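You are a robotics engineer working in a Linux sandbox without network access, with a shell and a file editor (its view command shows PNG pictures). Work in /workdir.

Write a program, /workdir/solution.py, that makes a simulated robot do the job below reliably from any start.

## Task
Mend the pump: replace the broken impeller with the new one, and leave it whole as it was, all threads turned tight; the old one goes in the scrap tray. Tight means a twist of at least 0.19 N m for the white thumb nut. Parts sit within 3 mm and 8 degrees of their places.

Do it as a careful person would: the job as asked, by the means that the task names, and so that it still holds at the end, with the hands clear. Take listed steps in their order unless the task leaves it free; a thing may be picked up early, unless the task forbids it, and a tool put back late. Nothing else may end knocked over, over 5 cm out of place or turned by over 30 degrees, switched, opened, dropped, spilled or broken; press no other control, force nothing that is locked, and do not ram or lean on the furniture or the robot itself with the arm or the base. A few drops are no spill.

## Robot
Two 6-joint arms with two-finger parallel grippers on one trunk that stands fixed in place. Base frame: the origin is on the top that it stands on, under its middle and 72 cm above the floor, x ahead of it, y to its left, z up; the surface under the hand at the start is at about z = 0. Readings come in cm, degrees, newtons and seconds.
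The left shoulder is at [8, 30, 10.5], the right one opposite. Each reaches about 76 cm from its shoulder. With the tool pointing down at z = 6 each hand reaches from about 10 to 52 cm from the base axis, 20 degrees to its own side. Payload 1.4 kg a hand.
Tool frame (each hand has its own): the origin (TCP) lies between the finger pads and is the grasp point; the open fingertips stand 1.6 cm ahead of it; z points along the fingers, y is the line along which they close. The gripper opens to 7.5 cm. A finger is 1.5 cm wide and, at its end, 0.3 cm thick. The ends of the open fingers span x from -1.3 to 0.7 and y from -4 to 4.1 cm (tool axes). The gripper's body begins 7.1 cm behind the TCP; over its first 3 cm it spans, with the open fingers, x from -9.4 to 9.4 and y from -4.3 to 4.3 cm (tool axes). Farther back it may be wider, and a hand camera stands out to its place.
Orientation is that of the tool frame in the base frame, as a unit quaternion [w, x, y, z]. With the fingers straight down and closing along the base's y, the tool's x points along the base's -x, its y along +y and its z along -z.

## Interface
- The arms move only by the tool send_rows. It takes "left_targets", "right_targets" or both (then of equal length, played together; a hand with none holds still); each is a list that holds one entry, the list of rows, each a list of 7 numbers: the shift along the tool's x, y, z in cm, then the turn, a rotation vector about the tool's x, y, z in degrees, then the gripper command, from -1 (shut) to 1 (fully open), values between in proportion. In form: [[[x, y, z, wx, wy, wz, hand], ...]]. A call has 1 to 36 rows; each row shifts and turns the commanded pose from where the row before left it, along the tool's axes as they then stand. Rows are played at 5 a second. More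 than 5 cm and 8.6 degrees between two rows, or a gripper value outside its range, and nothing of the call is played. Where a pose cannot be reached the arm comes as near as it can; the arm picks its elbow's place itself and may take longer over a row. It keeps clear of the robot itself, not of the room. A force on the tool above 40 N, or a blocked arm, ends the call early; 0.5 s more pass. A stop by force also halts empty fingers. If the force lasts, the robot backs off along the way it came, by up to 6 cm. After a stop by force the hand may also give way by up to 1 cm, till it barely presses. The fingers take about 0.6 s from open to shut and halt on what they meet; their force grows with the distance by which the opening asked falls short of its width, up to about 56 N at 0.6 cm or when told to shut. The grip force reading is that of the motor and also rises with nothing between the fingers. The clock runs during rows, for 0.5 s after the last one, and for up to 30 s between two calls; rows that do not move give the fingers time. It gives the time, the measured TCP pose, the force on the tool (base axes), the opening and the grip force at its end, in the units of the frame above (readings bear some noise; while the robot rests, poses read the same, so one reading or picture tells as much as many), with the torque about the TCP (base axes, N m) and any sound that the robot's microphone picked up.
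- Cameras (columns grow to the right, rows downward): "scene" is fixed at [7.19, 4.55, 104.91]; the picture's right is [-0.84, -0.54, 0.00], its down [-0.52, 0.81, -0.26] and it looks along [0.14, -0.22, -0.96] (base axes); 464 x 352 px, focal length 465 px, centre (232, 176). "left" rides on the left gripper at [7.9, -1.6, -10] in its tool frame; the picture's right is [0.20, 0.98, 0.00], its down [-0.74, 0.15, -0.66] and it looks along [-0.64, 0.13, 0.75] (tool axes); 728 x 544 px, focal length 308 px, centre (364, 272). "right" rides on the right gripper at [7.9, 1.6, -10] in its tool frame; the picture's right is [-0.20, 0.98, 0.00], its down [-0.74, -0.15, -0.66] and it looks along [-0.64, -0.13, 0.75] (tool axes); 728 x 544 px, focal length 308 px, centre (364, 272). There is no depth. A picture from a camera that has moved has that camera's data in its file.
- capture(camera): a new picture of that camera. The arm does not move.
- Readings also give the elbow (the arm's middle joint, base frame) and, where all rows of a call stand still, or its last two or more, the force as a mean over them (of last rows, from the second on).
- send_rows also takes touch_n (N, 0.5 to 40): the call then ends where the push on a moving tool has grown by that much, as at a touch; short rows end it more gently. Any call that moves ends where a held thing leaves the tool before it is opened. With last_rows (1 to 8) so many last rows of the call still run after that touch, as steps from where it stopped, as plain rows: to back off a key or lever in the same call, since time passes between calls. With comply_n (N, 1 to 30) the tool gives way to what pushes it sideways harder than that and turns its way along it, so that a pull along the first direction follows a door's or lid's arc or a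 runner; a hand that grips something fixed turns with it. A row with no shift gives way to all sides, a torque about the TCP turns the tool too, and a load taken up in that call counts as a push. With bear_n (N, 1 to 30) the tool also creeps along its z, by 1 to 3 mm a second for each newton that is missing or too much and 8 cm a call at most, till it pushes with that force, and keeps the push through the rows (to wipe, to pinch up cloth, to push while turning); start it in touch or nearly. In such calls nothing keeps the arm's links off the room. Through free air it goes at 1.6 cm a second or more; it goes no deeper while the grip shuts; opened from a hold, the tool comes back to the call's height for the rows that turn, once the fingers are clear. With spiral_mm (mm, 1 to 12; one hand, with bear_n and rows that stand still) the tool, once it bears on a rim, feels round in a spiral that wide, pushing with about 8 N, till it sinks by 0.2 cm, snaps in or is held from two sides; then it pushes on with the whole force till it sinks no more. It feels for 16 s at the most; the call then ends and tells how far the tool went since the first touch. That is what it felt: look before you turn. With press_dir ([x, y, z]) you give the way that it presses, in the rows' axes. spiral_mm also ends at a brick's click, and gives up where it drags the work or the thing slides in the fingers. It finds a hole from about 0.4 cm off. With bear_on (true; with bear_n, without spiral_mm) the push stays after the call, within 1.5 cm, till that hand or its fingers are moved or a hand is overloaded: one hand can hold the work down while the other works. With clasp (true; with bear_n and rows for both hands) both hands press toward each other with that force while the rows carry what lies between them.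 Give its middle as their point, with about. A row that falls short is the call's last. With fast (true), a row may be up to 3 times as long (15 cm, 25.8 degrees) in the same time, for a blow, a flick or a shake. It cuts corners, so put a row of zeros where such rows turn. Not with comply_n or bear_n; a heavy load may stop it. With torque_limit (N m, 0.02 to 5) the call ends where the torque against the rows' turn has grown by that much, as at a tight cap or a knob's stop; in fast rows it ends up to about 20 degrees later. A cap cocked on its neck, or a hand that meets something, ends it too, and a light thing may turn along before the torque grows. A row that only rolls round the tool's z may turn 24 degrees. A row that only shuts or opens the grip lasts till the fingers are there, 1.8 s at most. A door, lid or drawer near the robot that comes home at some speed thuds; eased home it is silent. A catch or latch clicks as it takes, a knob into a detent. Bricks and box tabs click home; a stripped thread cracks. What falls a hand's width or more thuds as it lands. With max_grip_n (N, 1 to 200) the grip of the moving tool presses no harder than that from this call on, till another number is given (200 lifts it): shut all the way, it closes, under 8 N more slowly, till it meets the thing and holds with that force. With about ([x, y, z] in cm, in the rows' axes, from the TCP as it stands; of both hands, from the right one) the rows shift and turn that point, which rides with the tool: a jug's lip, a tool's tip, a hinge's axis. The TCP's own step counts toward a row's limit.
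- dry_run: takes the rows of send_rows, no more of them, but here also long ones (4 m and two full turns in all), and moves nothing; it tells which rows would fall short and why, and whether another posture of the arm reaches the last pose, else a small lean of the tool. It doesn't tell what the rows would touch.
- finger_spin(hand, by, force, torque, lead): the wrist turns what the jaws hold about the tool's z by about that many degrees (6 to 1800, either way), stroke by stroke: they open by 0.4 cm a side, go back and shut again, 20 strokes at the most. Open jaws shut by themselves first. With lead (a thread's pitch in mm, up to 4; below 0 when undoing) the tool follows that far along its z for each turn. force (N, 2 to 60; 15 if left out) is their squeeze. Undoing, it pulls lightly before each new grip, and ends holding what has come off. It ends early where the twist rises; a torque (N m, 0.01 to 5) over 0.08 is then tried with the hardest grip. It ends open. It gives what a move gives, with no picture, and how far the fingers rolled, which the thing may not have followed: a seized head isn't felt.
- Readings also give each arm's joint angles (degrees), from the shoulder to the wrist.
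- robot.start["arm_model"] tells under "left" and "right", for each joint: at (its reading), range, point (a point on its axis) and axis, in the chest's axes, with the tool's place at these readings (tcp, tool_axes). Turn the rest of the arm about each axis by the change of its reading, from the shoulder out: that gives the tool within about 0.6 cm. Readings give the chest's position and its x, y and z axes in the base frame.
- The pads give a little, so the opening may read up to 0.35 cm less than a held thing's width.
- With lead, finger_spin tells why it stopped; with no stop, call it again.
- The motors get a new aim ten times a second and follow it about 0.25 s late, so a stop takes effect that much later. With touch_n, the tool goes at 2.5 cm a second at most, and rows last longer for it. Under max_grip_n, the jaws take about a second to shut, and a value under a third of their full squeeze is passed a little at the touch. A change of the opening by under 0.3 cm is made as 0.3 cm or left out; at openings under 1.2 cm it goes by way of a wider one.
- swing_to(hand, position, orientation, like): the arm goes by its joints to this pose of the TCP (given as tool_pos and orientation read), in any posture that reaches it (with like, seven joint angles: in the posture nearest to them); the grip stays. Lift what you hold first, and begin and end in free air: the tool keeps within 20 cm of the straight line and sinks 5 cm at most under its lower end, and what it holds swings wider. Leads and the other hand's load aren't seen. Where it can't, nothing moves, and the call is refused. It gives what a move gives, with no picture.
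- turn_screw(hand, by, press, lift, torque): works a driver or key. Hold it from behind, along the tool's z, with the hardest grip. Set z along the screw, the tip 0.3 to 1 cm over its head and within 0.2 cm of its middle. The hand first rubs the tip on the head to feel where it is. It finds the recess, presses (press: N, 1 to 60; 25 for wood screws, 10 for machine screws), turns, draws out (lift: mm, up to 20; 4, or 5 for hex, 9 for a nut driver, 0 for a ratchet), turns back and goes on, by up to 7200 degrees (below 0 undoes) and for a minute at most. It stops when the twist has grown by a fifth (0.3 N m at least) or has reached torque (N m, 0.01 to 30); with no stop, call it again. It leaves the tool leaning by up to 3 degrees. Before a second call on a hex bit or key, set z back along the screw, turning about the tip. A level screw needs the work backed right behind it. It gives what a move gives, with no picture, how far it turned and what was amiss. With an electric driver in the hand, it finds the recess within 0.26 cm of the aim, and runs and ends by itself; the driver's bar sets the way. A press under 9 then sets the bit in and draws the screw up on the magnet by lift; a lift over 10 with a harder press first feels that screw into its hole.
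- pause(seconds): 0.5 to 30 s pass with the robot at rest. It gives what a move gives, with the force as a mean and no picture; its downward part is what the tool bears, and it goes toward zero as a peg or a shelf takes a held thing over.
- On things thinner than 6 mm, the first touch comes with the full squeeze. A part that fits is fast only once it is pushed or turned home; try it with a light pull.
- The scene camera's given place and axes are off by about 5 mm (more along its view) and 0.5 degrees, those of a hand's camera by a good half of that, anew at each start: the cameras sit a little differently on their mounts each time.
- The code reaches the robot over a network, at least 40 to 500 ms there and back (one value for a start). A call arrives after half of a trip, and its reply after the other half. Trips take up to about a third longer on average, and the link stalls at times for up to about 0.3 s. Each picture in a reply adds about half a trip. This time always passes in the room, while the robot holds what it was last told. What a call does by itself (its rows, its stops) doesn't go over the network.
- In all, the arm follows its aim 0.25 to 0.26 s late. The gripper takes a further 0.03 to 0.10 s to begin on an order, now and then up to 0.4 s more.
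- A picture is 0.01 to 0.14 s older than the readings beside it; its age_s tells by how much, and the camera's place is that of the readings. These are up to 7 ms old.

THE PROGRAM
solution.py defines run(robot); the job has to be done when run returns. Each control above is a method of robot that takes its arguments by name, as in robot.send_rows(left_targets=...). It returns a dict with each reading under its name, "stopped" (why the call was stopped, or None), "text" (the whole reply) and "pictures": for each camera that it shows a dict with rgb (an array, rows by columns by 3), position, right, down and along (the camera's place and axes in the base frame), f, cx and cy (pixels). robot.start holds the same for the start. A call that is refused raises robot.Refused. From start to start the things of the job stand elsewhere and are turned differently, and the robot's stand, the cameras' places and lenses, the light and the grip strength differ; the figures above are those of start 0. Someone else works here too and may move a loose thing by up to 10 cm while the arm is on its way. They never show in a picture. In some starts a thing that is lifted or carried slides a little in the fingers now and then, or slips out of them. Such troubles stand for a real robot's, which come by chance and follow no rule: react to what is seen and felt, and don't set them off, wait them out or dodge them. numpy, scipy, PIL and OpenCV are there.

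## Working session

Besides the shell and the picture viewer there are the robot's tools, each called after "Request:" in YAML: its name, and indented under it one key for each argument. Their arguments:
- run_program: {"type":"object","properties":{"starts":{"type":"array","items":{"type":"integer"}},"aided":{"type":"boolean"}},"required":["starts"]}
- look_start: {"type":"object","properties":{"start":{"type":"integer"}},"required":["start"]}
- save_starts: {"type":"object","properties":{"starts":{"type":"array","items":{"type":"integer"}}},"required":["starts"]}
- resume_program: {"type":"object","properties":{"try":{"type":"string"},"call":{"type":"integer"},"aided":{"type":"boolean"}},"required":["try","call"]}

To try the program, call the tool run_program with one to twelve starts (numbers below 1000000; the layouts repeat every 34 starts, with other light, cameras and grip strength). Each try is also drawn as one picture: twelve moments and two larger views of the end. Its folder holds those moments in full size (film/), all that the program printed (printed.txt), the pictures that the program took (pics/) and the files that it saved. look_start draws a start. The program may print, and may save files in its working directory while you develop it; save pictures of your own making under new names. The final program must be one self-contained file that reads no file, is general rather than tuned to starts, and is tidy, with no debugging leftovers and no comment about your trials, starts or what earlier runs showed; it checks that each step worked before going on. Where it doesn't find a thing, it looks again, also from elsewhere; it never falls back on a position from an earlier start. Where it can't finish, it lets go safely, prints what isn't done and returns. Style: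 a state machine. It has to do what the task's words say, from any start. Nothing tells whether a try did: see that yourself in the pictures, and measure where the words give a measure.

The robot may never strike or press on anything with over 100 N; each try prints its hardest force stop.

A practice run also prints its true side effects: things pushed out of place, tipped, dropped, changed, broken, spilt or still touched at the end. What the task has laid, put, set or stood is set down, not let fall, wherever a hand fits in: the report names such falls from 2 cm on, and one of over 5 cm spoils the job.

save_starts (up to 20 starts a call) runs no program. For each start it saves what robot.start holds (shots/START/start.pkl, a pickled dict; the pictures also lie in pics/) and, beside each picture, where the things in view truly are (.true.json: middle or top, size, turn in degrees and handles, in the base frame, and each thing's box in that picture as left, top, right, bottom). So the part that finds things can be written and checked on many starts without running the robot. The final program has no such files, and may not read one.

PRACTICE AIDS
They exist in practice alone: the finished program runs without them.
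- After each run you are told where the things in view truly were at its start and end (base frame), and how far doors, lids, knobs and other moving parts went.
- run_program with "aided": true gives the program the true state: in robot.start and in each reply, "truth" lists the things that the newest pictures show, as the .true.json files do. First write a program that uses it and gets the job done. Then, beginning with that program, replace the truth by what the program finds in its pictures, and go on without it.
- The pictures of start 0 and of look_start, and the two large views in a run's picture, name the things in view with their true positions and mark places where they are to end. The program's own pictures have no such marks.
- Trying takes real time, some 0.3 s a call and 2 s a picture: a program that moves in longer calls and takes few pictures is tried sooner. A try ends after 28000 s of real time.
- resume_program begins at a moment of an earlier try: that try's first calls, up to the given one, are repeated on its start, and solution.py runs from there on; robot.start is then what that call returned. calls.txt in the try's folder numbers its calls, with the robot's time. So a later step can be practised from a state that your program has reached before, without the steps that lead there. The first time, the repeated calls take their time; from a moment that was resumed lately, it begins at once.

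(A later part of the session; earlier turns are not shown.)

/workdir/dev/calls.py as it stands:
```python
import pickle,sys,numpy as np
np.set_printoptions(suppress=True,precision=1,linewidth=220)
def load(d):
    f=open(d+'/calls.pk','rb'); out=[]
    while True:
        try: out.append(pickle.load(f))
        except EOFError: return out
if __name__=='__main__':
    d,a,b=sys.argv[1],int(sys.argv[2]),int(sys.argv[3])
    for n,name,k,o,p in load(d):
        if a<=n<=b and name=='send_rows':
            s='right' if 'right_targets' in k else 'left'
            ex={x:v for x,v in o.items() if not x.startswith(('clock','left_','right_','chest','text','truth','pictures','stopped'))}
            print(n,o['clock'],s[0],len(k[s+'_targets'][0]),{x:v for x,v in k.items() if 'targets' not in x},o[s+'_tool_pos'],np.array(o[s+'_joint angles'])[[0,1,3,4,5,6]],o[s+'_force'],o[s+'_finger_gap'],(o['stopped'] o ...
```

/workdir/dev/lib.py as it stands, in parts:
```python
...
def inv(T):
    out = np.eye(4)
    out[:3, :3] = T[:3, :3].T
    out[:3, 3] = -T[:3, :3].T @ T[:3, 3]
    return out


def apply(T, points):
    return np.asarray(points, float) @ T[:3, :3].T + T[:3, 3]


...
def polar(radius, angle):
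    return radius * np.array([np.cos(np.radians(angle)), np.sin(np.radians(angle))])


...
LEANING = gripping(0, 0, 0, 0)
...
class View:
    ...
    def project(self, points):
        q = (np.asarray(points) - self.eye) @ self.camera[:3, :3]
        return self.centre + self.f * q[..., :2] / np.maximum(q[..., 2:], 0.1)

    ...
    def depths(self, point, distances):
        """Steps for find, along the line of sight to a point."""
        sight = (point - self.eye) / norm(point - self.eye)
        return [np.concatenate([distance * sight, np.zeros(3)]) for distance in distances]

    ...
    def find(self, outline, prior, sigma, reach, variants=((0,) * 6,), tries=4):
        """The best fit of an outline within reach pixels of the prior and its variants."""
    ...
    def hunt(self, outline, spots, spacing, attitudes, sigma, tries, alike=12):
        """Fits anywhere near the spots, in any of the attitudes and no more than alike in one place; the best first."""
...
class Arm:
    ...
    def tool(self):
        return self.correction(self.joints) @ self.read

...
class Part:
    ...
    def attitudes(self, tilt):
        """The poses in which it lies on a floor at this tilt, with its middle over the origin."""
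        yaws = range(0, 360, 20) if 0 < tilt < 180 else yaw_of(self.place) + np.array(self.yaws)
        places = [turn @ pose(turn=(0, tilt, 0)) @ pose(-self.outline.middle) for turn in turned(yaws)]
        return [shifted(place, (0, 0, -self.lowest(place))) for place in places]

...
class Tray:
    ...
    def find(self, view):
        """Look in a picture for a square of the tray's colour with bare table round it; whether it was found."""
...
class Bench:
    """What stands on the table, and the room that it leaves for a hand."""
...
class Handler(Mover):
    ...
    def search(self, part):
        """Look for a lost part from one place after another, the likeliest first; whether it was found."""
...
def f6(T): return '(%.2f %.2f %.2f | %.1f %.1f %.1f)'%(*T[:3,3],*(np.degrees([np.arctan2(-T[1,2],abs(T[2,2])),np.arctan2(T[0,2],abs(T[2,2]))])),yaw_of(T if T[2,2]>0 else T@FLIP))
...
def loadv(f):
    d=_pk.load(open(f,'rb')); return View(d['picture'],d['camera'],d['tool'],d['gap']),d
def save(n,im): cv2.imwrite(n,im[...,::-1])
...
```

Request:
resume_program:
  try: "022_start372"
  call: 392
  aided: true

```text
start 372: the program ran to its end; ended at 1046 s after 52 calls; force stops 0; side effects: none; picture: runs/025_start372/film.png
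truly, at the start (base frame, cm): drain pump body middle [18.7, -9.8, 5.2], turned -146.0 degrees; new impeller middle [25.3, 14.6, 1.9], turned -102.0 degrees; grey pump cover middle [19.3, -10.7, 10.0], turned -146.0 degrees; orange shaft cap middle [18.7, -9.8, 10.3], turned -146.0 degrees; white thumb nut middle [21.7, -14.2, 9.2], turned -146.0 degrees; white thumb nut middle [21.0, -4.9, 9.2], turned -146.0 degrees; white thumb nut middle [13.3, -10.2, 9.2], turned -146.0 degrees; scrap tray top [23.9, -41.1, 0.4], turned -86.0 degrees; blue spares tray middle [25.3, 14.6, 0.6], turned -102.0 degrees; scrap tray middle [23.9, -41.1, 1.3], turned -86.0 degrees; pump leaflet middle [58.6, -13.4, 13.3], turned -87.0 degrees
truly, at the end (base frame, cm): 
screw_on_nut: the fingers did not get the thumb nut 2
screw_on_nut: the fingers do not get at the thumb nut 2
screw_on_nut: the thumb nut 2 is not where it was
BUG Traceback (most recent call last):
KeyError: 'left'

put_in_order: 'left'
BUG Traceback (most recent call last):
KeyError: 'left'

put_in_order: 'left'
BUG Traceback (most recent call last):
KeyError: 'left'

put_in_order: 'left'
Stopped at screw_on_nut. Not done: thumb nut 2, thumb nut 3.
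```

```bash
cd /workdir; cut -c1-250 runs/025_start372/log.txt | head -70; python3 dev/calls.py runs/025_start372 393 450 | cut -c1-200
```

```text
== screw_on_nut #392 t=890.2
  #395 trim [-1.98  0.26 -1.35 -0.87 -6.17 -1.53]
  #396 retrieve (np.float64(-137.74806174791047), 42, 9, -76.50946558009092, 42, 271, array([12.,  5.]))
  #399   warmth (0.05, 0.23)
  #399   made out [(0.62, 0, array([5.2, 6. ])), (0.6, 90, array([-5.6,  2.4])), (0.52, 180, array([4.9, 5.5])), (0.38, 38, array([5., 6.])), (0.34, 90, array([4.8, 5.3])), (0.32, 90, array([4.6, 5.4]))]
  #399   warmth (0.05, 0.23)
  #399 see thumb nut 2 0.79 n=62 (5.24 6.05 -0.01 | 0.0 0.0 146.5) | nut[3.9,5.8,0.8]y-87t180
  #399 retrieve (np.float64(-131.80465023944527), 27, 0, -76.50946558009092, 27, 1, array([12.,  5.]))
  #402   warmth (0.06, 0.24)
  #402   made out [(0.65, 0, array([5.3, 5.9])), (0.61, 180, array([5. , 5.4])), (0.38, 38, array([5.2, 5.6])), (0.38, 38, array([5. , 5.8])), (0.36, 38, array([4.9, 6. ])), (0.35, 90, array([4.7, 7. ]))]
  #402   warmth (0.06, 0.24)
  #402 see thumb nut 2 0.85 n=60 (5.34 5.88 -0.02 | 0.0 -0.0 146.5) | nut[3.9,5.8,0.8]y-87t180
  #410 t=929.0 shut (5.79 5.89 0.22 | -8.5 6.4 -132.2) lag=[-0.62  0.64 -0.26] F=[ 1.6 -1.4  0.7] Tz=-0.02 gap=0.0   | nut[3.9,5.8,0.8]y-87t180
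screw_on_nut: the fingers did not get the thumb nut 2
== back_off #410 t=899.9
== put_in_order #412 t=899.9
== screw_on_nut #412 t=899.9
  #416 retrieve (np.float64(191.05695876576982), 37, 1, -9.730305515085561, 2, 66, array([12.,  5.]))
  #420   warmth (0.03, 0.65)
  #420   made out [(0.6, 180, array([2.8, 4.8])), (0.6, 0, array([3.3, 4.9])), (0.38, 90, array([2.5, 4.7])), (0.36, 90, array([2.5, 4.8])), (0.33, 38, array([-0.5,  8.2])), (0.33, 38, array([3.1, 5.3]))]
  #420   warmth (0.05, 0.65)
  #420 see thumb nut 2 0.76 n=79 (2.77 4.80 1.50 | -0.0 -0.0 146.5) | nut[3.9,5.8,0.8]y-87t180
screw_on_nut: the fingers do not get at the thumb nut 2
== back_off #420 t=956.5
== put_in_order #422 t=973.3
== screw_on_nut #422 t=973.3
  #427 retrieve (np.float64(-137.30967711854382), 42, 11, -5.155138585099515, -13, 456, array([25.5,  2. ]))
  #430   warmth (0.08, 0.22)
  #430   made out [(0.6, 0, array([4.6, 5.2])), (0.6, 180, array([4.2, 4.7])), (0.57, 90, array([-3.8,  4.1])), (0.39, 38, array([4.5, 5. ])), (0.39, 90, array([4.1, 4.4])), (0.36, 90, array([-5.8,  1. ]))]
  #430   warmth (0.07, 0.22)
  #430 see thumb nut 2 0.75 n=63 (4.59 5.21 -0.01 | 0.0 0.0 -167.8) | nut[3.9,5.8,0.8]y-87t180
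  #430 retrieve (np.float64(-133.26083555226347), 32, 0, -5.155138585099515, 32, 1, array([25.5,  2. ]))
  #433   warmth (0.07, 0.22)
  #433   made out [(0.61, 0, array([4.5, 4.9])), (0.59, 180, array([4.2, 4.5])), (0.46, 38, array([4.4, 4.7])), (0.42, 38, array([4.3, 4.8])), (0.42, 90, array([4. , 4.3])), (0.39, 90, array([4. , 4.3]))]
  #433   warmth (0.07, 0.22)
  #433   warmth (0.07, 0.22)
  #433   warmth (0.08, 0.22)
  #433   warmth (0.05, 0.22)
  #433 see thumb nut 2 0.55 n=60 (3.97 4.33 1.25 | -90.0 90.0 47.5) | nut[3.9,5.8,0.8]y-87t180
  #433 retrieve (np.float64(227.49062601635706), 37, 0, -5.155138585099515, -13, 41, array([25.5,  2. ]))
  #436   made out [(0.6, 0, array([4.6, 4.9])), (0.59, 180, array([4.2, 4.5])), (0.4, 38, array([4.4, 4.7])), (0.4, 90, array([4. , 4.4])), (0.39, 38, array([4.3, 4.8])), (0.37, 90, array([4.1, 4.3]))]
  #436   warmth (0.06, 0.21)
  #436   warmth (0.07, 0.21)
  #436   warmth (0.07, 0.21)
  #436 pic thumb nut 2
screw_on_nut: the thumb nut 2 is not where it was
== back_off #436 t=986.0
== put_in_order #438 t=986.0
BUG Traceback (most recent call last):
  File "solution.py", line 1913, in run
    self.state = self.state()
                 ~~~~~~~~~~^^
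  File "solution.py", line 2107, in put_in_order
    if not any(self.use(worker).search(part) for worker in workers):
           ~~~^^^^^^^^^^^^^^^^^^^^^^^^^^^^^^^^^^^^^^^^^^^^^^^^^^^^^
  File "solution.py", line 2107, in <genexpr>
    if not any(self.use(worker).search(part) for worker in workers):
               ~~~~~~~~~~~~~~~~~~~~~~~^^^^^^
  File "solution.py", line 1326, in search
    outlooks = list(self.outlooks(centre, spots))
  File "solution.py", line 1314, in outlooks
    view = arm.prospect(tool)
  File "solution.py", line 683, in prospect
    return View(self.robot.start["pictures"][self.side], tool @ self.mount, tool, 7.5)
                ~~~~~~~~~~~~~~~~~~~~~~~~~~~~^^^^^^^^^^^
KeyError: 'left'

put_in_order: 'left'
== back_off #438 t=986.0
== put_in_order #439 t=986.0
393 897.3 r 31 {'fast': True} [20.72, -39.24, 14.99] [-32.6 -14.9 111.2  80.   89.4  -0.6] [-1.2, 1.5, -1.9] 7.49  {"right joints allow a turn about the tool's z of": [130.0, -130.0]}
394 899.9 r 10 {} [27.06, -42.05, 12.31] [-29.9 -49.6 148.8  25.6  89.9   0. ] [1.4, -0.7, 1.1] 7.49  {"right joints allow a turn about the tool's z of": [130.0, -130.0]}
395 902.7 l 11 {} [23.25, 12.9, 10.06] [ 45.1 -44.3 149.2  25.3  89.9  -2.5] [-0.9, 1.3, -0.9] 7.49  {"left joints allow a turn about the tool's z of": [120.0, -130.0]}
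396 905.0 l 9 {} [18.67, 19.45, 15.08] [ 40.2  -9.2 108.2  85.9  89.2  -4.6] [-2.0, 1.1, -1.6] 7.49  {"left joints allow a turn about the tool's z of": [70.0, -80.0]}
397 907.0 l 1 {} [18.67, 19.48, 15.1] [ 40.   -9.2 108.2  85.9  89.   -4.9] [-1.7, -0.4, -1.5] 5.0  {"left joints allow a turn about the tool's z of": [70.0, -80.0]}
398 911.1 l 17 {'fast': True} [10.83, 13.74, 5.03] [ 73.5 -17.5 135.3  61.2  76.6 -63.2] [-0.4, 1.5, 1.0] 5.0  {"left joints allow a turn about the tool's z of": [50.0, -200.0]}
400 913.6 l 1 {} [10.82, 13.75, 5.03] [ 73.5 -17.4 135.3  61.2  76.6 -63.2] [-0.7, 1.0, 0.9] 5.0  {"left joints allow a turn about the tool's z of": [50.0, -200.0]}
401 916.1 l 9 {'fast': True} [10.09, 12.0, 4.94] [ 76.5 -14.5 133.5  58.1  77.  -55.3] [0.2, 1.0, 0.1] 5.0  {"left joints allow a turn about the tool's z of": [60.0, -190.0]}
403 919.2 l 10 {} [7.98, 8.94, 1.82] [ 76.9 -12.9 140.5  41.9  68.4 -52.8] [-0.1, 0.9, 1.8] 5.0  {"left joints allow a turn about the tool's z of": [60.0, -190.0]}
404 920.6 l 4 {} [7.71, 9.24, 1.34] [ 77.3 -13.  141.8  40.8  68.4 -52.4] [1.1, -2.1, 0.7] 5.0  {"left joints allow a turn about the tool's z of": [60.0, -180.0]}
405 921.9 l 4 {} [7.66, 9.27, 1.29] [ 77.4 -12.9 141.8  40.9  68.4 -52.5] [0.5, 2.2, 0.4] 5.0  {"left joints allow a turn about the tool's z of": [60.0, -180.0]}
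406 923.3 l 4 {} [7.58, 9.3, 1.29] [ 77.6 -12.9 141.8  40.9  68.4 -52.1] [0.3, 1.4, 0.9] 5.0  {"left joints allow a turn about the tool's z of": [60.0, -180.0]}
407 924.7 l 4 {} [7.61, 9.25, 1.19] [ 77.6 -12.4 141.6  40.9  68.5 -52.2] [0.8, -1.0, 0.5] 5.0  {"left joints allow a turn about the tool's z of": [60.0, -180.0]}
408 926.0 l 4 {} [7.69, 9.23, 1.27] [ 77.4 -12.6 141.6  40.9  68.5 -52.2] [1.2, -2.1, -0.4] 5.0  {"left joints allow a turn about the tool's z of": [60.0, -180.0]}
409 927.4 l 4 {} [7.58, 9.24, 1.26] [ 77.7 -12.6 141.6  40.9  68.5 -52.2] [2.2, -2.4, 0.2] 5.0  {"left joints allow a turn about the tool's z of": [60.0, -180.0]}
410 929.0 l 3 {} [7.59, 9.27, 1.27] [ 77.6 -12.8 141.7  40.9  68.5 -52.2] [1.6, -1.4, 0.7] 0.0  {"left joints allow a turn about the tool's z of": [60.0, -190.0]}
411 929.9 l 1 {} [7.57, 9.31, 1.24] [ 77.7 -12.6 141.7  40.9  68.5 -52.2] [-0.2, 3.2, -0.3] 1.51  {"left joints allow a turn about the tool's z of": [60.0, -190.0]}
412 933.3 l 14 {'touch_n': 20} [8.17, 8.9, 6.94] [ 76.9 -16.6 130.8  55.4  69.  -52.9] [-0.4, 0.5, -2.7] 1.51  {"left joints allow a turn about the tool's z of": [60.0, -190.0]}
413 937.6 l 18 {'fast': True} [18.74, 19.47, 15.03] [ 39.7  -9.1 108.2  85.8  88.6  -6.1] [-1.2, 1.6, -1.6] 1.51  {"left joints allow a turn about the tool's z of": [70.0, -80.0]}
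414 941.8 l 18 {} [30.98, 30.48, 12.83] [ -1.3 -49.3 148.9  23.1  90.    1. ] [0.6, -0.1, 1.2] 1.51  {"left joints allow a turn about the tool's z of": [130.0, -120.0]}
415 943.2 r 4 {} [27.1, -42.14, 12.37] [-30.  -49.6 148.7  25.5  89.9   0. ] [-0.1, 1.6, -2.6] 7.49  {"right joints allow a turn about the tool's z of": [130.0, -130.0]}
416 945.6 r 9 {} [20.67, -39.35, 15.01] [-32.5 -14.9 111.3  79.9  90.    0.1] [-1.1, 1.7, -2.4] 7.49  {"right joints allow a turn about the tool's z of": [130.0, -130.0]}
417 947.4 r 1 {} [20.69, -39.31, 15.0] [-32.6 -14.8 111.2  80.1  89.6  -0.3] [-1.4, 0.4, -2.7] 5.0  {"right joints allow a turn about the tool's z of": [130.0, -130.0]}
418 955.4 r 36 {'fast': True} [8.09, 7.62, 5.71] [  86.6   22.6   91.6   66.3   75.  -102.2] [0.9, -0.5, 2.0] 5.0  {"right joints allow a turn about the tool's z of": [230.0, -10.0]}
419 956.5 r 3 {'fast': True} [8.09, 7.67, 5.7] [  86.6   22.6   91.6   66.1   75.  -102.2] [-0.3, 0.2, 2.2] 5.0  {"right joints allow a turn about the tool's z of": [230.0, -10.0]}
421 971.1 r 1 {} [8.11, 7.63, 5.57] [  86.6   22.8   91.7   66.2   75.  -102.4] [-0.7, -3.4, -1.1] 6.48  {"right joints allow a turn about the tool's z of": [230.0, -10.0]}
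422 973.3 r 8 {'touch_n': 20} [8.04, 7.67, 7.62] [  86.7   22.    88.    70.4   75.1 -102.4] [0.9, 0.6, -0.9] 6.48  {"right joints allow a turn about the tool's z of": [230.0, -10.0]}
423 981.5 r 36 {'fast': True} [20.63, -39.13, 15.43] [-33.4 -29.3 119.2  71.1  88.   -1.9] [0.8, -0.5, 1.2] 6.48  {"right joints allow a turn about the tool's z of": [130.0, -130.0]}
424 983.4 r 7 {'fast': True} [20.7, -39.19, 14.96] [-32.8 -14.8 111.4  80.   89.1  -0.7] [-1.6, 1.2, -1.7] 6.48  {"right joints allow a turn about the tool's z of": [130.0, -130.0]}
425 986.0 r 10 {} [27.2, -42.06, 12.32] [-30.  -49.4 148.8  25.3  89.5   0.2] [0.0, 0.7, 1.6] 6.48  {"right joints allow a turn about the tool's z of": [120.0, -130.0]}
426 988.8 l 11 {} [23.58, 12.69, 12.37] [ 45.2 -49.1 149.1  24.   90.6  -1.2] [-0.1, 1.6, -1.9] 1.51  {"left joints allow a turn about the tool's z of": [120.0, -130.0]}
427 991.4 l 10 {} [18.82, 19.48, 15.13] [ 39.7  -8.8 107.8  86.1  89.1  -4.9] [-3.2, 0.9, -2.0] 1.51  {"left joints allow a turn about the tool's z of": [60.0, -80.0]}
428 1004.1 l 1 {} [18.87, 19.48, 15.16] [ 39.5  -8.8 107.7  86.1  88.9  -5.3] [0.2, -1.3, -0.1] 5.0  {"left joints allow a turn about the tool's z of": [60.0, -80.0]}
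429 1008.2 l 17 {'fast': True} [10.94, 13.29, 5.16] [ 73.4 -16.8 134.5  60.9  76.6 -63.1] [0.8, 0.3, 1.7] 5.0  {"left joints allow a turn about the tool's z of": [50.0, -200.0]}
431 1010.8 l 1 {} [10.93, 13.3, 5.15] [ 73.4 -16.8 134.6  60.9  76.6 -63.1] [0.6, 0.3, 0.9] 5.0  {"left joints allow a turn about the tool's z of": [50.0, -200.0]}
432 1013.4 l 10 {'fast': True} [9.7, 11.06, 5.06] [ 78.3 -12.9 131.9  57.7  77.1 -54.8] [0.2, 0.7, 1.2] 5.0  {"left joints allow a turn about the tool's z of": [60.0, -190.0]}
434 1028.1 l 1 {} [9.69, 11.09, 5.02] [ 78.3 -12.8 132.   57.7  77.2 -54.8] [0.0, 0.6, -0.3] 5.0  {"left joints allow a turn about the tool's z of": [60.0, -190.0]}
435 1030.5 l 9 {'fast': True} [9.6, 10.93, 5.0] [ 78.8 -12.9 132.1  57.1  77.3 -53.8] [1.4, 0.7, 1.3] 5.0  {"left joints allow a turn about the tool's z of": [60.0, -190.0]}
437 1032.0 l 1 {} [9.65, 10.96, 4.89] [ 78.6 -12.4 132.   57.2  77.3 -53.8] [-0.1, 1.9, -1.0] 6.52  {"left joints allow a turn about the tool's z of": [60.0, -190.0]}
438 1034.2 l 8 {'touch_n': 20} [10.22, 10.61, 7.32] [ 77.9 -13.3 127.   62.4  78.  -54. ] [0.4, 1.3, -1.8] 6.52  {"left joints allow a turn about the tool's z of": [60.0, -190.0]}
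439 1035.2 l 1 {} [10.2, 10.61, 7.36] [ 78.  -13.5 127.1  62.4  78.1 -54. ] [1.5, -0.6, -1.0] 7.49  {"left joints allow a turn about the tool's z of": [60.0, -190.0]}
440 1036.0 l 1 {} [10.2, 10.61, 7.37] [ 78.  -13.5 127.   62.4  78.1 -54. ] [1.2, -2.3, -0.6] 7.49  {"left joints allow a turn about the tool's z of": [60.0, -190.0]}
441 1036.9 r 1 {} [27.22, -42.09, 12.27] [-29.9 -49.4 149.   25.   89.8   0.2] [1.6, -0.3, 0.9] 7.49  {"right joints allow a turn about the tool's z of": [120.0, -130.0]}
442 1037.6 l 1 {} [10.21, 10.6, 7.37] [ 78.  -13.5 127.   62.4  78.1 -54. ] [0.6, -1.4, -0.6] 7.49  {"left joints allow a turn about the tool's z of": [60.0, -190.0]}
443 1041.8 l 17 {'fast': True} [18.79, 19.49, 15.09] [ 39.6  -9.  108.   86.   88.4  -6.4] [-1.8, 0.9, -1.4] 7.49  {"left joints allow a turn about the tool's z of": [60.0, -80.0]}
444 1046.0 l 18 {} [30.91, 30.47, 12.71] [ -1.  -49.5 149.3  23.   90.3   0.8] [1.0, 0.2, 0.6] 7.49  {"left joints allow a turn about the tool's z of": [130.0, -120.0]}
```

```bash
cd /workdir; cat src/b_vision.py; grep -n "def nut_outline" -A8 src/c_shapes.py;  grep -n "def cap_outline" -A5 src/c_shapes.py; python3 - <<'EOF'
import sys; sys.path.insert(0,'dev')
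from lib import *
import glob
F=sorted(glob.glob('runs/025_start372/v*nut*.pkl'))[:5]+sorted(glob.glob('runs/024_start372/v4[3-6]*.pkl'))[:5]+sorted(glob.glob('runs/022_start3[457][013]/v*thumb_nut_1.pkl'))[::2][:10]
T=[]
for f in F:
    v,d=loadv(f)
    if d['P'] is None: continue
    u=v.project(apply(d['P'],(0,0,.75))[None])[0] if hasattr(v,'project') else None
    x,y=np.round(u).astype(int); im=cv2.copyMakeBorder(v.rgb,50,50,50,50,0)[y+10:y+90,x+10:x+90]
    T.append(cv2.resize(im,None,fx=4,fy=4,interpolation=cv2.INTER_CUBIC))
T+=[T[0]*0]*(-len(T)%6)
save('/tmp/m.png',np.vstack([np.hstack(T[i:i+6]) for i in range(0,len(T),6)]))
EOF
```

```text
# ---------------------------------------------------------------- outlines in pictures

class Outline:
    """Points and tangents along a thing's edges, and upright cylinders that may hide them."""

    def __init__(self, middle=0.0):
        self.points = np.zeros((0, 3))
        self.tangents = np.zeros((0, 3))
        self.flanks = np.zeros(0)  # how far a point stands aside from its axis, as seen by the eye
        self.solids = []
        self.middle = np.array([0, 0, middle], float)

    @property
    def size(self):
        return float(np.linalg.norm(self.points - self.middle, axis=1).mean())

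    def add(self, points, tangents, flanks=0.0):
        self.points = np.vstack([self.points, points])
        self.tangents = np.vstack([self.tangents, tangents])
        self.flanks = np.concatenate([self.flanks, np.zeros(len(points)) + flanks])
        return self

    def ring(self, centre, radius, count, arc=(0, 360)):
        a = np.radians(arc[0] + (np.arange(count) + 0.5) / count * (arc[1] - arc[0]))
        rim = np.stack([np.cos(a), np.sin(a), 0 * a], 1)
        return self.add(np.add(centre, radius * rim), np.cross([0, 0, 1], rim))

    def line(self, a, b, count, flank=0.0):
        a, b = np.array(a, float), np.array(b, float)
        t = (np.arange(count)[:, None] + 0.5) / count
        return self.add(a + t * (b - a), np.tile((b - a) / norm(b - a), (count, 1)), flank)

    def box(self, x0, x1, y0, y1, z, spacing, corner=0.0):
        for y in (y0, y1):
            self.line((x0 + corner, y, z), (x1 - corner, y, z), int((x1 - x0) / spacing))
        for x in (x0, x1):
            self.line((x, y0 + corner, z), (x, y1 - corner, z), int((y1 - y0) / spacing))
        return self

    def solid(self, x, y, radius, low, high):
        self.solids.append((x, y, radius, low, high))
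        return self

    def pillar(self, x, y, radius, low, high, count):
        """An upright cylinder and its two flanks."""
        for flank in (-radius, radius):
            self.line((x, y, low), (x, y, high), count, flank)
        return self.solid(x, y, radius - 0.04, low, high)

    def join(self, other, place, edges=True):
        if edges:
            self.add(apply(place, other.points), other.tangents @ place[:3, :3].T, other.flanks)
        for x, y, radius, low, high in other.solids:
            x, y, z = apply(place, (x, y, 0))
            self.solid(x, y, radius, low + z, high + z)
        return self

    def seen_from(self, eye):
        sight = eye[:2] - self.points[:, :2]
        reach = np.maximum(np.linalg.norm(sight, axis=1), 1e-6)
        sine = np.clip(self.flanks / reach, -1, 1)[:, None]
        aside = (sight[:, ::-1] * (-1, 1) * np.sqrt(1 - sine ** 2) + sight * sine) / reach[:, None]
        return self.points + np.pad(aside * self.flanks[:, None], ((0, 0), (0, 1)))


def behind_cylinders(points, eye, solids):
    sight = eye - points
    hidden = np.zeros(len(points), bool)
    flat = sight[:, :2]
    rise = np.where(np.abs(sight[:, 2]) < 1e-6, 1e-6, sight[:, 2])
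    for x, y, radius, low, high in solids:
        levels = (low - points[:, 2]) / rise, (high - points[:, 2]) / rise
        first, last = np.maximum(np.minimum(*levels), 0.003), np.minimum(np.maximum(*levels), 1.0)
        start = points[:, :2] - (x, y)
        t = -(start * flat).sum(1) / ((flat * flat).sum(1) + 1e-9)
        t = np.clip(t, first, np.maximum(first, last))
        hidden |= (last > first) & (np.linalg.norm(start + t[:, None] * flat, axis=1) < radius)
    return hidden


def behind_fingers(points, eye, gap):
    """Which points (tool axes) the fingers or the gripper's body hide from the eye."""
    hidden = np.zeros(len(points), bool)
    sight = eye - points
    pieces = [[(0, 0, 1, -6.3), (1, 0, 0, 1.5)]]
    for side in (-1, 1):
        common = [(1, 0, 0, 0.7), (0, -side, 0, 0.05 - gap / 2), (0, 0, 1, 1.7), (-1, 0, 0.95, 2.1)]
        pieces.append(common + [(0, side, 0.2, gap / 2 + 0.66)])
        pieces.append(common + [(0, side, 0.43, gap / 2 + 0.36), (0, 0, 1, -0.8)])
    for planes in pieces:
        planes = np.array(planes, float)
        room = planes[:, 3] - points @ planes[:, :3].T
        rate = sight @ planes[:, :3].T
        t = room / np.where(np.abs(rate) < 1e-9, 1e-9, rate)
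        enter = np.where(rate < 0, t, 0).max(1)
        leave = np.where(rate >= 0, t, 1).min(1)
        hidden |= leave > np.maximum(enter, 0) + 0.002
    return hidden


class Fit(NamedTuple):
    place: np.ndarray
    count: int      # of the outline's points that are in view
    score: float    # the share of them that lie on edges
    support: float  # the same, weighted by how near and clear the edges are


def best_of(fits):
    return max(fits, key=lambda fit: fit.support)


class View:
    """A picture with its camera's pose; for a hand's camera also the tool's pose and opening."""

    def __init__(self, picture, camera=None, tool=None, gap=None):
        self.rgb = np.ascontiguousarray(picture["rgb"])
        self.camera = camera_pose(picture) if camera is None else camera
        self.tool, self.gap = tool, gap
        self.f = picture["f"]
        self.centre = np.array([picture["cx"], picture["cy"]]) - 0.5
        self.size = np.array(self.rgb.shape[1::-1])

    @cached_property
    def smooth(self):
        return cv2.GaussianBlur(self.rgb.astype(np.float32), (0, 0), 0.8)

    @cached_property
    def slopes(self):
        toned = 16 * np.sqrt(self.smooth + 12)
        return cv2.Sobel(toned, cv2.CV_32F, 1, 0) / 8, cv2.Sobel(toned, cv2.CV_32F, 0, 1) / 8

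    @property
    def eye(self):
        return self.camera[:3, 3]

    def project(self, points):
        q = (np.asarray(points) - self.eye) @ self.camera[:3, :3]
        return self.centre + self.f * q[..., :2] / np.maximum(q[..., 2:], 0.1)

    def ray(self, pixels):
        q = (np.asarray(pixels, float) - self.centre) / self.f
        return np.concatenate([q, np.ones(q.shape[:-1] + (1,))], -1) @ self.camera[:3, :3].T

    def depths(self, point, distances):
        """Steps for find, along the line of sight to a point."""
        sight = (point - self.eye) / norm(point - self.eye)
        return [np.concatenate([distance * sight, np.zeros(3)]) for distance in distances]

    def shows(self, points):
        """Which points lie in the picture and clear of the hand."""
        pixels = self.project(points)
        seen = ((pixels > 3) & (pixels < self.size - 4)).all(1)
        if self.tool is not None:
            back = inv(self.tool)
            seen &= ~behind_fingers(apply(back, points), apply(back, self.eye), self.gap)
        return seen

    def hues(self, points):
        """The logarithms of red to green and of blue to green at a list or grid of points."""
        pixels = self.project(points).astype(np.float32)
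        colours = np.log(cv2.remap(self.smooth, pixels.reshape(len(pixels), -1, 2), None, cv2.INTER_LINEAR) + 10)
        return (colours[..., ::2] - colours[..., 1:2]).reshape(pixels.shape)

    def trace(self, outline, place):
        """The visible points of an outline: their places, pixels and normals in the picture."""
        eye = apply(inv(place), self.eye)
        points = outline.seen_from(eye)
        seen = self.shows(apply(place, points)) & ~behind_cylinders(points, eye, outline.solids)
        points = points[seen]
        pixels = self.project(apply(place, points))
        along = self.project(apply(place, points + 0.01 * outline.tangents[seen])) - pixels
        along /= np.linalg.norm(along, axis=1, keepdims=True) + 1e-12
        return points, pixels, along[:, ::-1] * (-1, 1)

    @cached_property
    def edge_maps(self):
        """For twelve directions: how clear an edge lies within a pixel or two."""
        gx, gy = self.slopes
        xx, yy, xy = (gx * gx).mean(2), (gy * gy).mean(2), (gx * gy).mean(2)
        maps = []
        for angle in range(0, 180, 15):
            c, s = polar(1, angle).astype(np.float32)
            across = np.maximum(c * c * xx + 2 * c * s * xy + s * s * yy, 0)
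            edge = np.maximum(np.sqrt(across) - 1.5 * np.sqrt(np.maximum(xx + yy - across, 0)), 0)
            edge = cv2.dilate(edge / (edge + 3.5), np.ones((3, 3), np.uint8))
            maps.append(cv2.GaussianBlur(edge, (0, 0), 1.5))
        return np.array(maps)

    def nearest_edges(self, pixels, normals, reach):
        """How far along each normal the likeliest edge lies, and how clear it is (0 to 1)."""
        steps = np.arange(-reach - 0.5, reach + 0.51, 0.5)
        grid = (pixels[:, None] + steps[:, None] * normals[:, None]).astype(np.float32)
        gx, gy = (cv2.remap(g, grid, None, cv2.INTER_CUBIC) for g in self.slopes)
        nx, ny = normals[:, 0, None, None], normals[:, 1, None, None]
        across = np.sqrt(((gx * nx + gy * ny) ** 2).mean(2))
        along = np.sqrt(((gy * nx - gx * ny) ** 2).mean(2))
        mid = across[:, 1:-1]
        peak = (mid >= across[:, :-2]) & (mid > across[:, 2:]) & (mid > 2 * along[:, 1:-1]) & (mid > 1.2)
        merit = peak * mid / (mid + 5) * np.exp(-(steps[1:-1] / reach) ** 2)
        best, rows = merit.argmax(1) + 1, np.arange(len(pixels))
        a, b, c = (across[rows, best + k] for k in (-1, 0, 1))
        between = np.clip(0.5 * (a - c) / (a - 2 * b + c - 1e-9), -1, 1)
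        return steps[best] + 0.5 * between, (merit.max(1) > 0) * b / (b + 5)

    def refine(self, outline, place, prior, sigma, reaches=(4, 3, 2, 1.5)):
        """Draw an outline onto the picture's edges; sigma is how far it may lie from the prior."""
        stiffness = 1 / np.square(sigma)
        small = np.array([1e-3] * 3 + [1e-2] * 3)
        for reach in reaches:
            points, pixels, normals = self.trace(outline, place)
            if len(points) < 8:
                break
            away, weight = self.nearest_edges(pixels, normals, reach)
            goal = pixels + away[:, None] * normals

            def miss(T):
                return ((self.project(apply(T, points)) - goal) * normals).sum(1)

            slope = np.stack([(miss(displaced(place, d, outline.middle)) - miss(place)) / d.sum()
                              for d in np.diag(small)], 1)
            for _ in range(4):
                error = miss(place)
                w = weight / (1 + (error / (0.35 * reach)) ** 2) ** 2
                drift = displacement(prior, place, outline.middle)
                step = np.linalg.solve(slope.T @ (slope * w[:, None]) + np.diag(stiffness),
                                       -slope.T @ (w * error) - stiffness * drift)
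                place = displaced(place, step, outline.middle)
        return self.judge(outline, place)

    def judge(self, outline, place):
        _, pixels, normals = self.trace(outline, place)
        if len(pixels) < 8:
            return Fit(place, 0, 0.0, 0.0)
        away, weight = self.nearest_edges(pixels, normals, 1.5)
        score = float(np.mean((weight > 0) & (np.abs(away) < 1.0)))
        return Fit(place, len(pixels), score, float(np.mean(np.sqrt(weight) * np.exp(-away ** 2))))

    def candidates(self, outline, guesses, reach, level, least=12):
        """Slide the outline over the picture from each guess, level or across the sight; the best poses come first."""
        reach, stride = int(reach), 2 if reach > 20 else 1
        maps = np.pad(self.edge_maps, ((0, 0), (reach, reach), (reach, reach)))
        found = []
        for guess in guesses:
            _, pixels, normals = self.trace(outline, guess)
            if len(pixels) < 12:
                continue
            bins = np.round(np.arctan2(normals[:, 1], normals[:, 0]) * 12 / np.pi).astype(int) % 12
            total = sum(maps[k, y:y + 2 * reach + 1:stride, x:x + 2 * reach + 1:stride]
                        for k, (x, y) in zip(bins, np.round(pixels).astype(int))) / max(len(pixels), least)
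            row, column = np.unravel_index(total.argmax(), total.shape)
            middle = apply(guess, outline.middle)
            ray, sight = self.ray(self.project(middle) + stride * np.array([column, row]) - reach), middle - self.eye
            normal = np.array([0, 0, -1]) if level else sight
            moved = ray * (normal @ sight) / max(normal @ ray, 1e-3)
            found.append((float(total[row, column]), shifted(guess, moved - sight)))
        return [place for _, place in sorted(found, key=lambda item: -item[0])]

    def find(self, outline, prior, sigma, reach, variants=((0,) * 6,), tries=4):
        """The best fit of an outline within reach pixels of the prior and its variants."""
        guesses = [displaced(prior, np.array(v, float), outline.middle) for v in variants]
        starts = self.candidates(outline, guesses, reach, sigma[2] < sigma[0])[:tries]
        if 0 < reach < 20:
            starts.append(prior)
        fits = [self.refine(outline, start, prior, sigma) for start in starts]
        return self.polish(outline, best_of(fits or [self.judge(outline, prior)]), prior, sigma)

    def polish(self, outline, fit, prior, sigma):
        """Start afresh from poses close to a fit for as long as that finds a better one."""
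        hop = np.minimum([0, 0, 0.3] + [7 / outline.size] * 3, sigma)
        hops = np.vstack([np.diag(hop)[2:], hop * [(0, 0, a, b, c, 0) for a in (-1, 0, 1) for b in (-1, 1) for c in (-1, 1)],
                          -np.diag(hop)[2:]])
        for _ in range(4):
            guesses = [displaced(fit.place, step, outline.middle) for step in hops]
            starts = self.candidates(outline, guesses, 5, sigma[2] < sigma[0])[:5]
            better = best_of([fit] + [self.refine(outline, start, prior, sigma, (2.5, 2, 1.5)) for start in starts])
            if better.support < fit.support + 0.005:
                break
            fit = better
        return fit

    def locate(self, outline, prior, least, turns=(0,)):
        """Fit a level thing near its prior pose; the search widens while the fit scores under least."""
        fit = self.find(outline, prior, (1, 1, 0.3, 1.5, 1.5, 4), 14, spread_over(yaw=turns), 6)
        for reach, heights, tilts in ((60, (-0.6, 0, 0.6), (-1.5, 1.5)),
                                      (130, np.linspace(-1.4, 1.4, 5), (-4.5, -1.5, 1.5, 4.5))):
            if fit.score < least:
                steps = spread_over(heights, tilts, turns if len(turns) > 1 else (-4, 0, 4))
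                fit = best_of([fit, self.find(outline, prior, (3, 3, heights[-1], 5, 5, 5), reach, steps, 10)])
        return fit

    def hunt(self, outline, spots, spacing, attitudes, sigma, tries, alike=12):
        """Fits anywhere near the spots, in any of the attitudes and no more than alike in one place; the best first."""
        guesses = [shifted(attitude, spot) for spot in spots for attitude in attitudes]
        reach = min(0.6 * spacing * self.f / min((norm(self.eye - spot) for spot in spots), default=1), 60)
        starts, middles = [], np.zeros((0, 3))
        for start in self.candidates(outline, guesses, reach, True, 0.4 * len(outline.points)):
            middle = apply(start, outline.middle)
            if len(starts) < tries and (np.linalg.norm(middles - middle, axis=1) < 1.5).sum() < alike:
                starts, middles = starts + [start], np.vstack([middles, middle])
        return sorted((self.refine(outline, start, start, sigma) for start in starts), key=lambda fit: -fit.support)


def grid(xs, ys, spacing):
    """Points on the table."""
    return [np.array([x, y, 0.0]) for x in np.arange(xs[0], xs[1] + 0.1, spacing)
            for y in np.arange(ys[0], ys[1] + 0.1, spacing)]


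def turned(yaws):
    return [upright(0, 0, 0, yaw) for yaw in yaws]


def camera_pose(picture):
    axes = np.array([picture["right"], picture["down"], picture["along"]], float).T
    return pose(picture["position"], np.degrees(Rotation.from_matrix(axes).as_rotvec()))


def spread_over(z=(0,), tilt=(0,), yaw=(0,)):
    """Steps for View.find: every mix of these heights, tilts and turns."""
    return [(0, 0, dz, a, b, c) for dz in z for a in tilt for b in tilt for c in yaw]


39:def nut_outline():
40-    shape = Outline(1.0).ring((0, 0, 1.5), 1.26, 30).ring((0, 0, 1.5), 0.29, 10)  # top and hole
41-    shape.ring((0, 0, 0.48), 1.26, 26).pillar(0, 0, 1.27, 0.5, 1.45, 3)  # grip
42-    return shape.ring((0, 0, 0), 0.65, 16).ring((0, 0, 0), 0.29, 10).pillar(0, 0, 0.65, 0.04, 0.45, 2)  # neck
43-
44-
45-def cap_outline():
46-    shape = Outline(0.75).ring((0, 0, 1.5), 0.67, 24).ring((0, 0, 0.02), 0.85, 28).ring((0, 0, 0.02), 0.3, 12)
47-    return shape.pillar(0, 0, 0.84, 0.06, 1.25, 7).solid(0, 0, 0.62, 1.2, 1.46)
45:def cap_outline():
46-    shape = Outline(0.75).ring((0, 0, 1.5), 0.67, 24).ring((0, 0, 0.02), 0.85, 28).ring((0, 0, 0.02), 0.3, 12)
47-    return shape.pillar(0, 0, 0.84, 0.06, 1.25, 7).solid(0, 0, 0.62, 1.2, 1.46)
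48-
49-
50-def impeller_outline(vanes):
```

View /tmp/m.png

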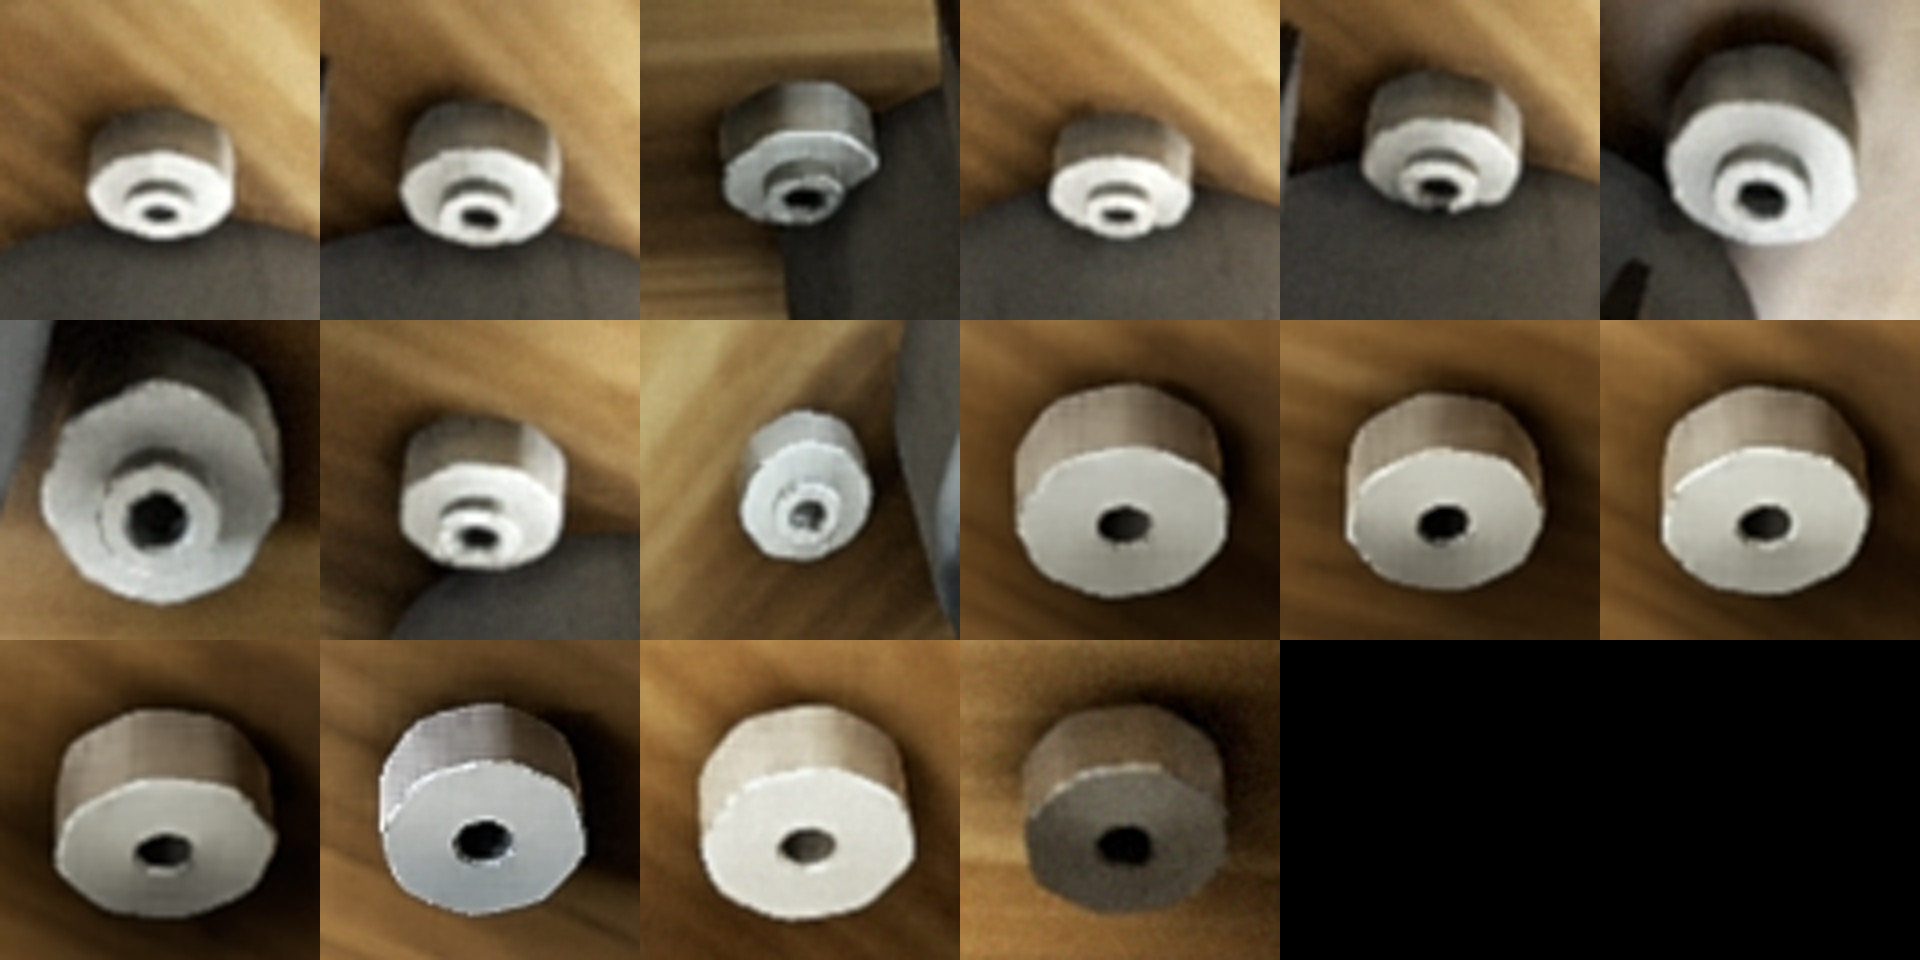

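```bash
cd /workdir; cat > dev/t46.py <<'EOF'
from lib import *
import glob
F=sorted(glob.glob('runs/02[45]_start372/v*nut*.pkl'))+sorted(glob.glob('runs/024_start372/v*search.pkl'))+sorted(glob.glob('runs/022_start372/v*search*.pkl'))+sorted(glob.glob('runs/022_start3[4567][0137]/v*thumb_nut_[123].pkl'))[::5]
P=Bench().nuts[0]
for f in F:
    v,d=loadv(f)
    if d['P'] is None: continue
    P.place=d['P']; o=''
    for tilt in (0,180,38,90):
        fits=v.hunt(P.outline,[np.array([*P.spot,0])],6,P.attitudes(tilt),P.leeway,12,3)
        if not fits: continue
        a=fits[0]
        if tilt in(0,180):
            b=v.find(P.outline,a.place,(1,1,1,.3,.3,10),6,v.depths(apply(a.place,P.outline.middle),np.arange(-1.5,1.6,.5)))
            top=1.5 if tilt==0 else 0
            g=lambda pts:cv2.remap(v.smooth,v.project(apply(b.place,np.array(pts,float))).astype(np.float32)[None],None,1)[0].mean(1)
            dark=g([(*polar(.1,k),top) for k in range(0,360,90)]).mean()/np.median(g([(*polar(.48,k),top) for k in range(0,360,30)]))
            o+=f' | {tilt}: {a.support:.2f} n{a.count} {a.support*a.count:.0f} -> {b.support:.2f} dz{(b.place-a.place)[2,3]:.1f} dark {dark:.2f}'
        else: o+=f' | {tilt}: {a.support:.2f} n{a.count}'
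    print(f[5:22],o)
EOF
python3 dev/t46.py
```

```text
024_start372/v399  | 0: 0.60 n55 33 -> 0.67 dz-0.2 dark 1.50 | 180: 0.54 n77 41 -> 0.58 dz0.2 dark 0.47 | 38: 0.41 n55 | 90: 0.37 n52
024_start372/v402  | 0: 0.57 n60 34 -> 0.60 dz-0.2 dark 1.67 | 180: 0.55 n78 43 -> 0.59 dz0.2 dark 0.07 | 38: 0.46 n55 | 90: 0.34 n60
024_start372/v405  | 0: 0.66 n60 40 -> 0.69 dz-0.1 dark 1.49 | 180: 0.56 n78 43 -> 0.60 dz0.3 dark 0.42 | 38: 0.40 n58 | 90: 0.38 n60
024_start372/v439  | 0: 0.45 n60 27 -> 0.66 dz-0.4 dark 1.65 | 180: 0.60 n78 47 -> 0.60 dz0.0 dark 0.15 | 38: 0.44 n57 | 90: 0.35 n60
024_start372/v442  | 0: 0.36 n60 22 -> 0.44 dz-0.3 dark 0.33 | 180: 0.44 n78 34 -> 0.44 dz0.2 dark 0.07 | 38: 0.51 n56 | 90: 0.42 n76
024_start372/v445  | 0: 0.62 n60 37 -> 0.67 dz-0.2 dark 1.52 | 180: 0.55 n78 43 -> 0.58 dz0.2 dark 0.28 | 38: 0.39 n58 | 90: 0.35 n60
025_start372/v399  | 0: 0.62 n62 38 -> 0.65 dz-0.2 dark 1.42 | 180: 0.52 n76 40 -> 0.53 dz0.2 dark 0.53 | 38: 0.38 n84 | 90: 0.34 n60
025_start372/v402  | 0: 0.65 n60 39 -> 0.72 dz-0.2 dark 1.77 | 180: 0.61 n78 47 -> 0.62 dz0.2 dark 0.36 | 38: 0.38 n59 | 90: 0.37 n56
025_start372/v420  | 0: 0.57 n62 35 -> 0.57 dz-0.0 dark 1.27 | 180: 0.60 n78 47 -> 0.62 dz0.2 dark 0.14 | 38: 0.41 n59 | 90: 0.36 n60
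025_start372/v430  | 0: 0.60 n63 38 -> 0.64 dz-0.2 dark 1.26 | 180: 0.60 n76 45 -> 0.61 dz0.1 dark 0.41 | 38: 0.39 n59 | 90: 0.39 n60
025_start372/v433  | 0: 0.60 n60 36 -> 0.64 dz-0.2 dark 1.68 | 180: 0.59 n79 47 -> 0.60 dz0.1 dark 0.14 | 38: 0.46 n59 | 90: 0.41 n60
024_start372/v462  | 0: 0.61 n60 37 -> 0.61 dz0.1 dark 0.56 | 180: 0.60 n78 47 -> 0.60 dz0.4 dark 0.43 | 38: 0.52 n57 | 90: 0.40 n82
022_start372/v275  | 0: 0.22 n60 13 -> 0.29 dz0.3 dark 1.18 | 180: 0.17 n78 13 -> 0.21 dz0.5 dark 1.03 | 38: 0.33 n59 | 90: 0.33 n75
022_start372/v392  | 0: 0.60 n60 36 -> 0.60 dz-0.1 dark 0.76 | 180: 0.59 n79 46 -> 0.59 dz0.1 dark 0.38 | 38: 0.56 n57 | 90: 0.40 n65
022_start340/v046  | 0: 0.81 n60 49 -> 0.81 dz0.0 dark 0.13 | 180: 0.31 n78 24 -> 0.53 dz0.5 dark 0.97 | 38: 0.51 n56 | 90: 0.47 n60
022_start340/v324  | 0: 0.55 n60 33 -> 0.67 dz-0.2 dark 0.02 | 180: 0.42 n78 33 -> 0.50 dz0.2 dark 1.10 | 38: 0.31 n59 | 90: 0.33 n60
022_start340/v408  | 0: 0.51 n60 30 -> 0.72 dz0.3 dark 0.03 | 180: 0.24 n78 19 -> 0.49 dz0.8 dark 1.04 | 38: 0.46 n58 | 90: 0.34 n60
022_start340/v485  | 0: 0.47 n60 28 -> 0.57 dz-0.2 dark 0.02 | 180: 0.35 n78 28 -> 0.45 dz0.2 dark 1.09 | 38: 0.32 n57 | 90: 0.24 n78
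022_start340/v571  | 0: 0.76 n60 46 -> 0.78 dz-0.1 dark 0.02 | 180: 0.35 n78 27 -> 0.49 dz0.4 dark 0.90 | 38: 0.48 n55 | 90: 0.42 n60
022_start343/v074  | 0: 0.64 n59 38 -> 0.75 dz0.2 dark 0.03 | 180: 0.27 n78 21 -> 0.49 dz0.7 dark 1.17 | 38: 0.51 n56 | 90: 0.47 n60
022_start343/v343  | 0: 0.81 n60 49 -> 0.82 dz-0.1 dark 0.17 | 180: 0.36 n78 28 -> 0.52 dz0.4 dark 1.02 | 38: 0.53 n58 | 90: 0.41 n60
022_start343/v415  | 0: 0.60 n60 36 -> 0.61 dz0.0 dark 0.03 | 180: 0.33 n78 26 -> 0.44 dz0.5 dark 0.86 | 38: 0.47 n56 | 90: 0.34 n60
022_start357/v051  | 0: 0.65 n60 39 -> 0.66 dz-0.0 dark 0.03 | 180: 0.31 n78 24 -> 0.48 dz0.4 dark 0.94 | 38: 0.47 n56 | 90: 0.39 n60
022_start357/v317  | 0: 0.63 n60 38 -> 0.67 dz0.2 dark 0.01 | 180: 0.30 n78 24 -> 0.44 dz0.6 dark 0.82 | 38: 0.51 n56 | 90: 0.37 n60
022_start361/v086  | 0: 0.68 n60 41 -> 0.76 dz0.2 dark 0.38 | 180: 0.33 n78 26 -> 0.49 dz0.7 dark 1.00 | 38: 0.55 n56 | 90: 0.43 n60
022_start361/v446  | 0: 0.72 n60 43 -> 0.75 dz-0.1 dark 0.43 | 180: 0.39 n78 31 -> 0.52 dz0.4 dark 0.98 | 38: 0.44 n57 | 90: 0.38 n59
022_start373/v118  | 0: 0.56 n59 33 -> 0.62 dz0.1 dark 0.04 | 180: 0.28 n78 22 -> 0.43 dz0.6 dark 0.89 | 38: 0.49 n56 | 90: 0.37 n60
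```

```bash
cd /workdir; ls runs/025_start372/film runs/025_start372/pics | head -40; python3 dev/show.py 2 "runs/025_start372/v402*.pkl:nut" "runs/025_start372/v433*.pkl:nut" | tail -1; cat > /tmp/q.py <<'EOF'
import sys; sys.path.insert(0,'dev')
from lib import *
from calls import load
for n,name,k,o,p in load('runs/025_start372'):
    if 402<=n<=411: print(n,name,[np.round(r,2).tolist() for r in k.get('left_targets',[[]])[0]][:2],o['left_wrist_torque'],o['left_finger_force'],o.get('heard'),[t['centre'] for t in o.get('truth',[]) if 'nut' in t['name']])
v,d=loadv('runs/025_start372/v402_thumb_nut_2.pkl'); print(f6(v.tool@inv(LEANING)),v.eye,f6(d['P']))
EOF
python3 /tmp/q.py; grep -n "def gripping" -B12 -A8 src/a_geometry.py
```

```text
runs/025_start372/film:
00_890s.png
01_890s.png
02_938s.png
03_938s.png
04_938s.png
05_989s.png
06_989s.png
07_1042s.png
08_1042s.png
09_1042s.png
10_1046s.png
11_1046s.png

runs/025_start372/pics:
444_right.json
444_right.png
451_left.json
451_left.png
454_left.json
454_left.png
473_right.json
473_right.png
484_left.json
484_left.png
487_left.json
487_left.png
490_left.json
490_left.png
90-
91-def pointing_down(x, y, z, yaw):
92-    """A tool pose with the fingers down; the hand's camera looks out along the bearing yaw."""
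93-    return upright(x, y, z, yaw) @ FLIP
94-
95-
96-def leaning(lean):
97-    """The tool leaning out by this angle, with its pads round the z axis and its tips at z = 0."""
98-    c, s = polar(1, lean)
99-    return pose((-0.1 * c - 1.1 * s, 0, 1.6 * c + max(0.6 * s, -0.45 * s)), (0, -lean, 0)) @ FLIP
100-
101-
102:def gripping(x, y, z, yaw, lean=15):
103-    """A tool pose with the pads round the upright line (x, y) and the tips at height z.
104-
105-    The usual lean keeps the fingers' slanted backs clear of the pump and eases the wrist.
106-    """
107-    return upright(x, y, z, yaw) @ leaning(lean)
108-
109-
110-LEANING = gripping(0, 0, 0, 0)Traceback (most recent call last):
  File "/tmp/q.py", line 5, in <module>
    if 402<=n<=411: print(n,name,[np.round(r,2).tolist() for r in k.get('left_targets',[[]])[0]][:2],o['left_wrist_torque'],o['left_finger_force'],o.get('heard'),[t['centre'] for t in o.get('truth',[]) if 'nut' in t['name']])
                                                                                                     ~^^^^^^^^^^^^^^^^^^^^^
KeyError: 'left_wrist_torque'
```

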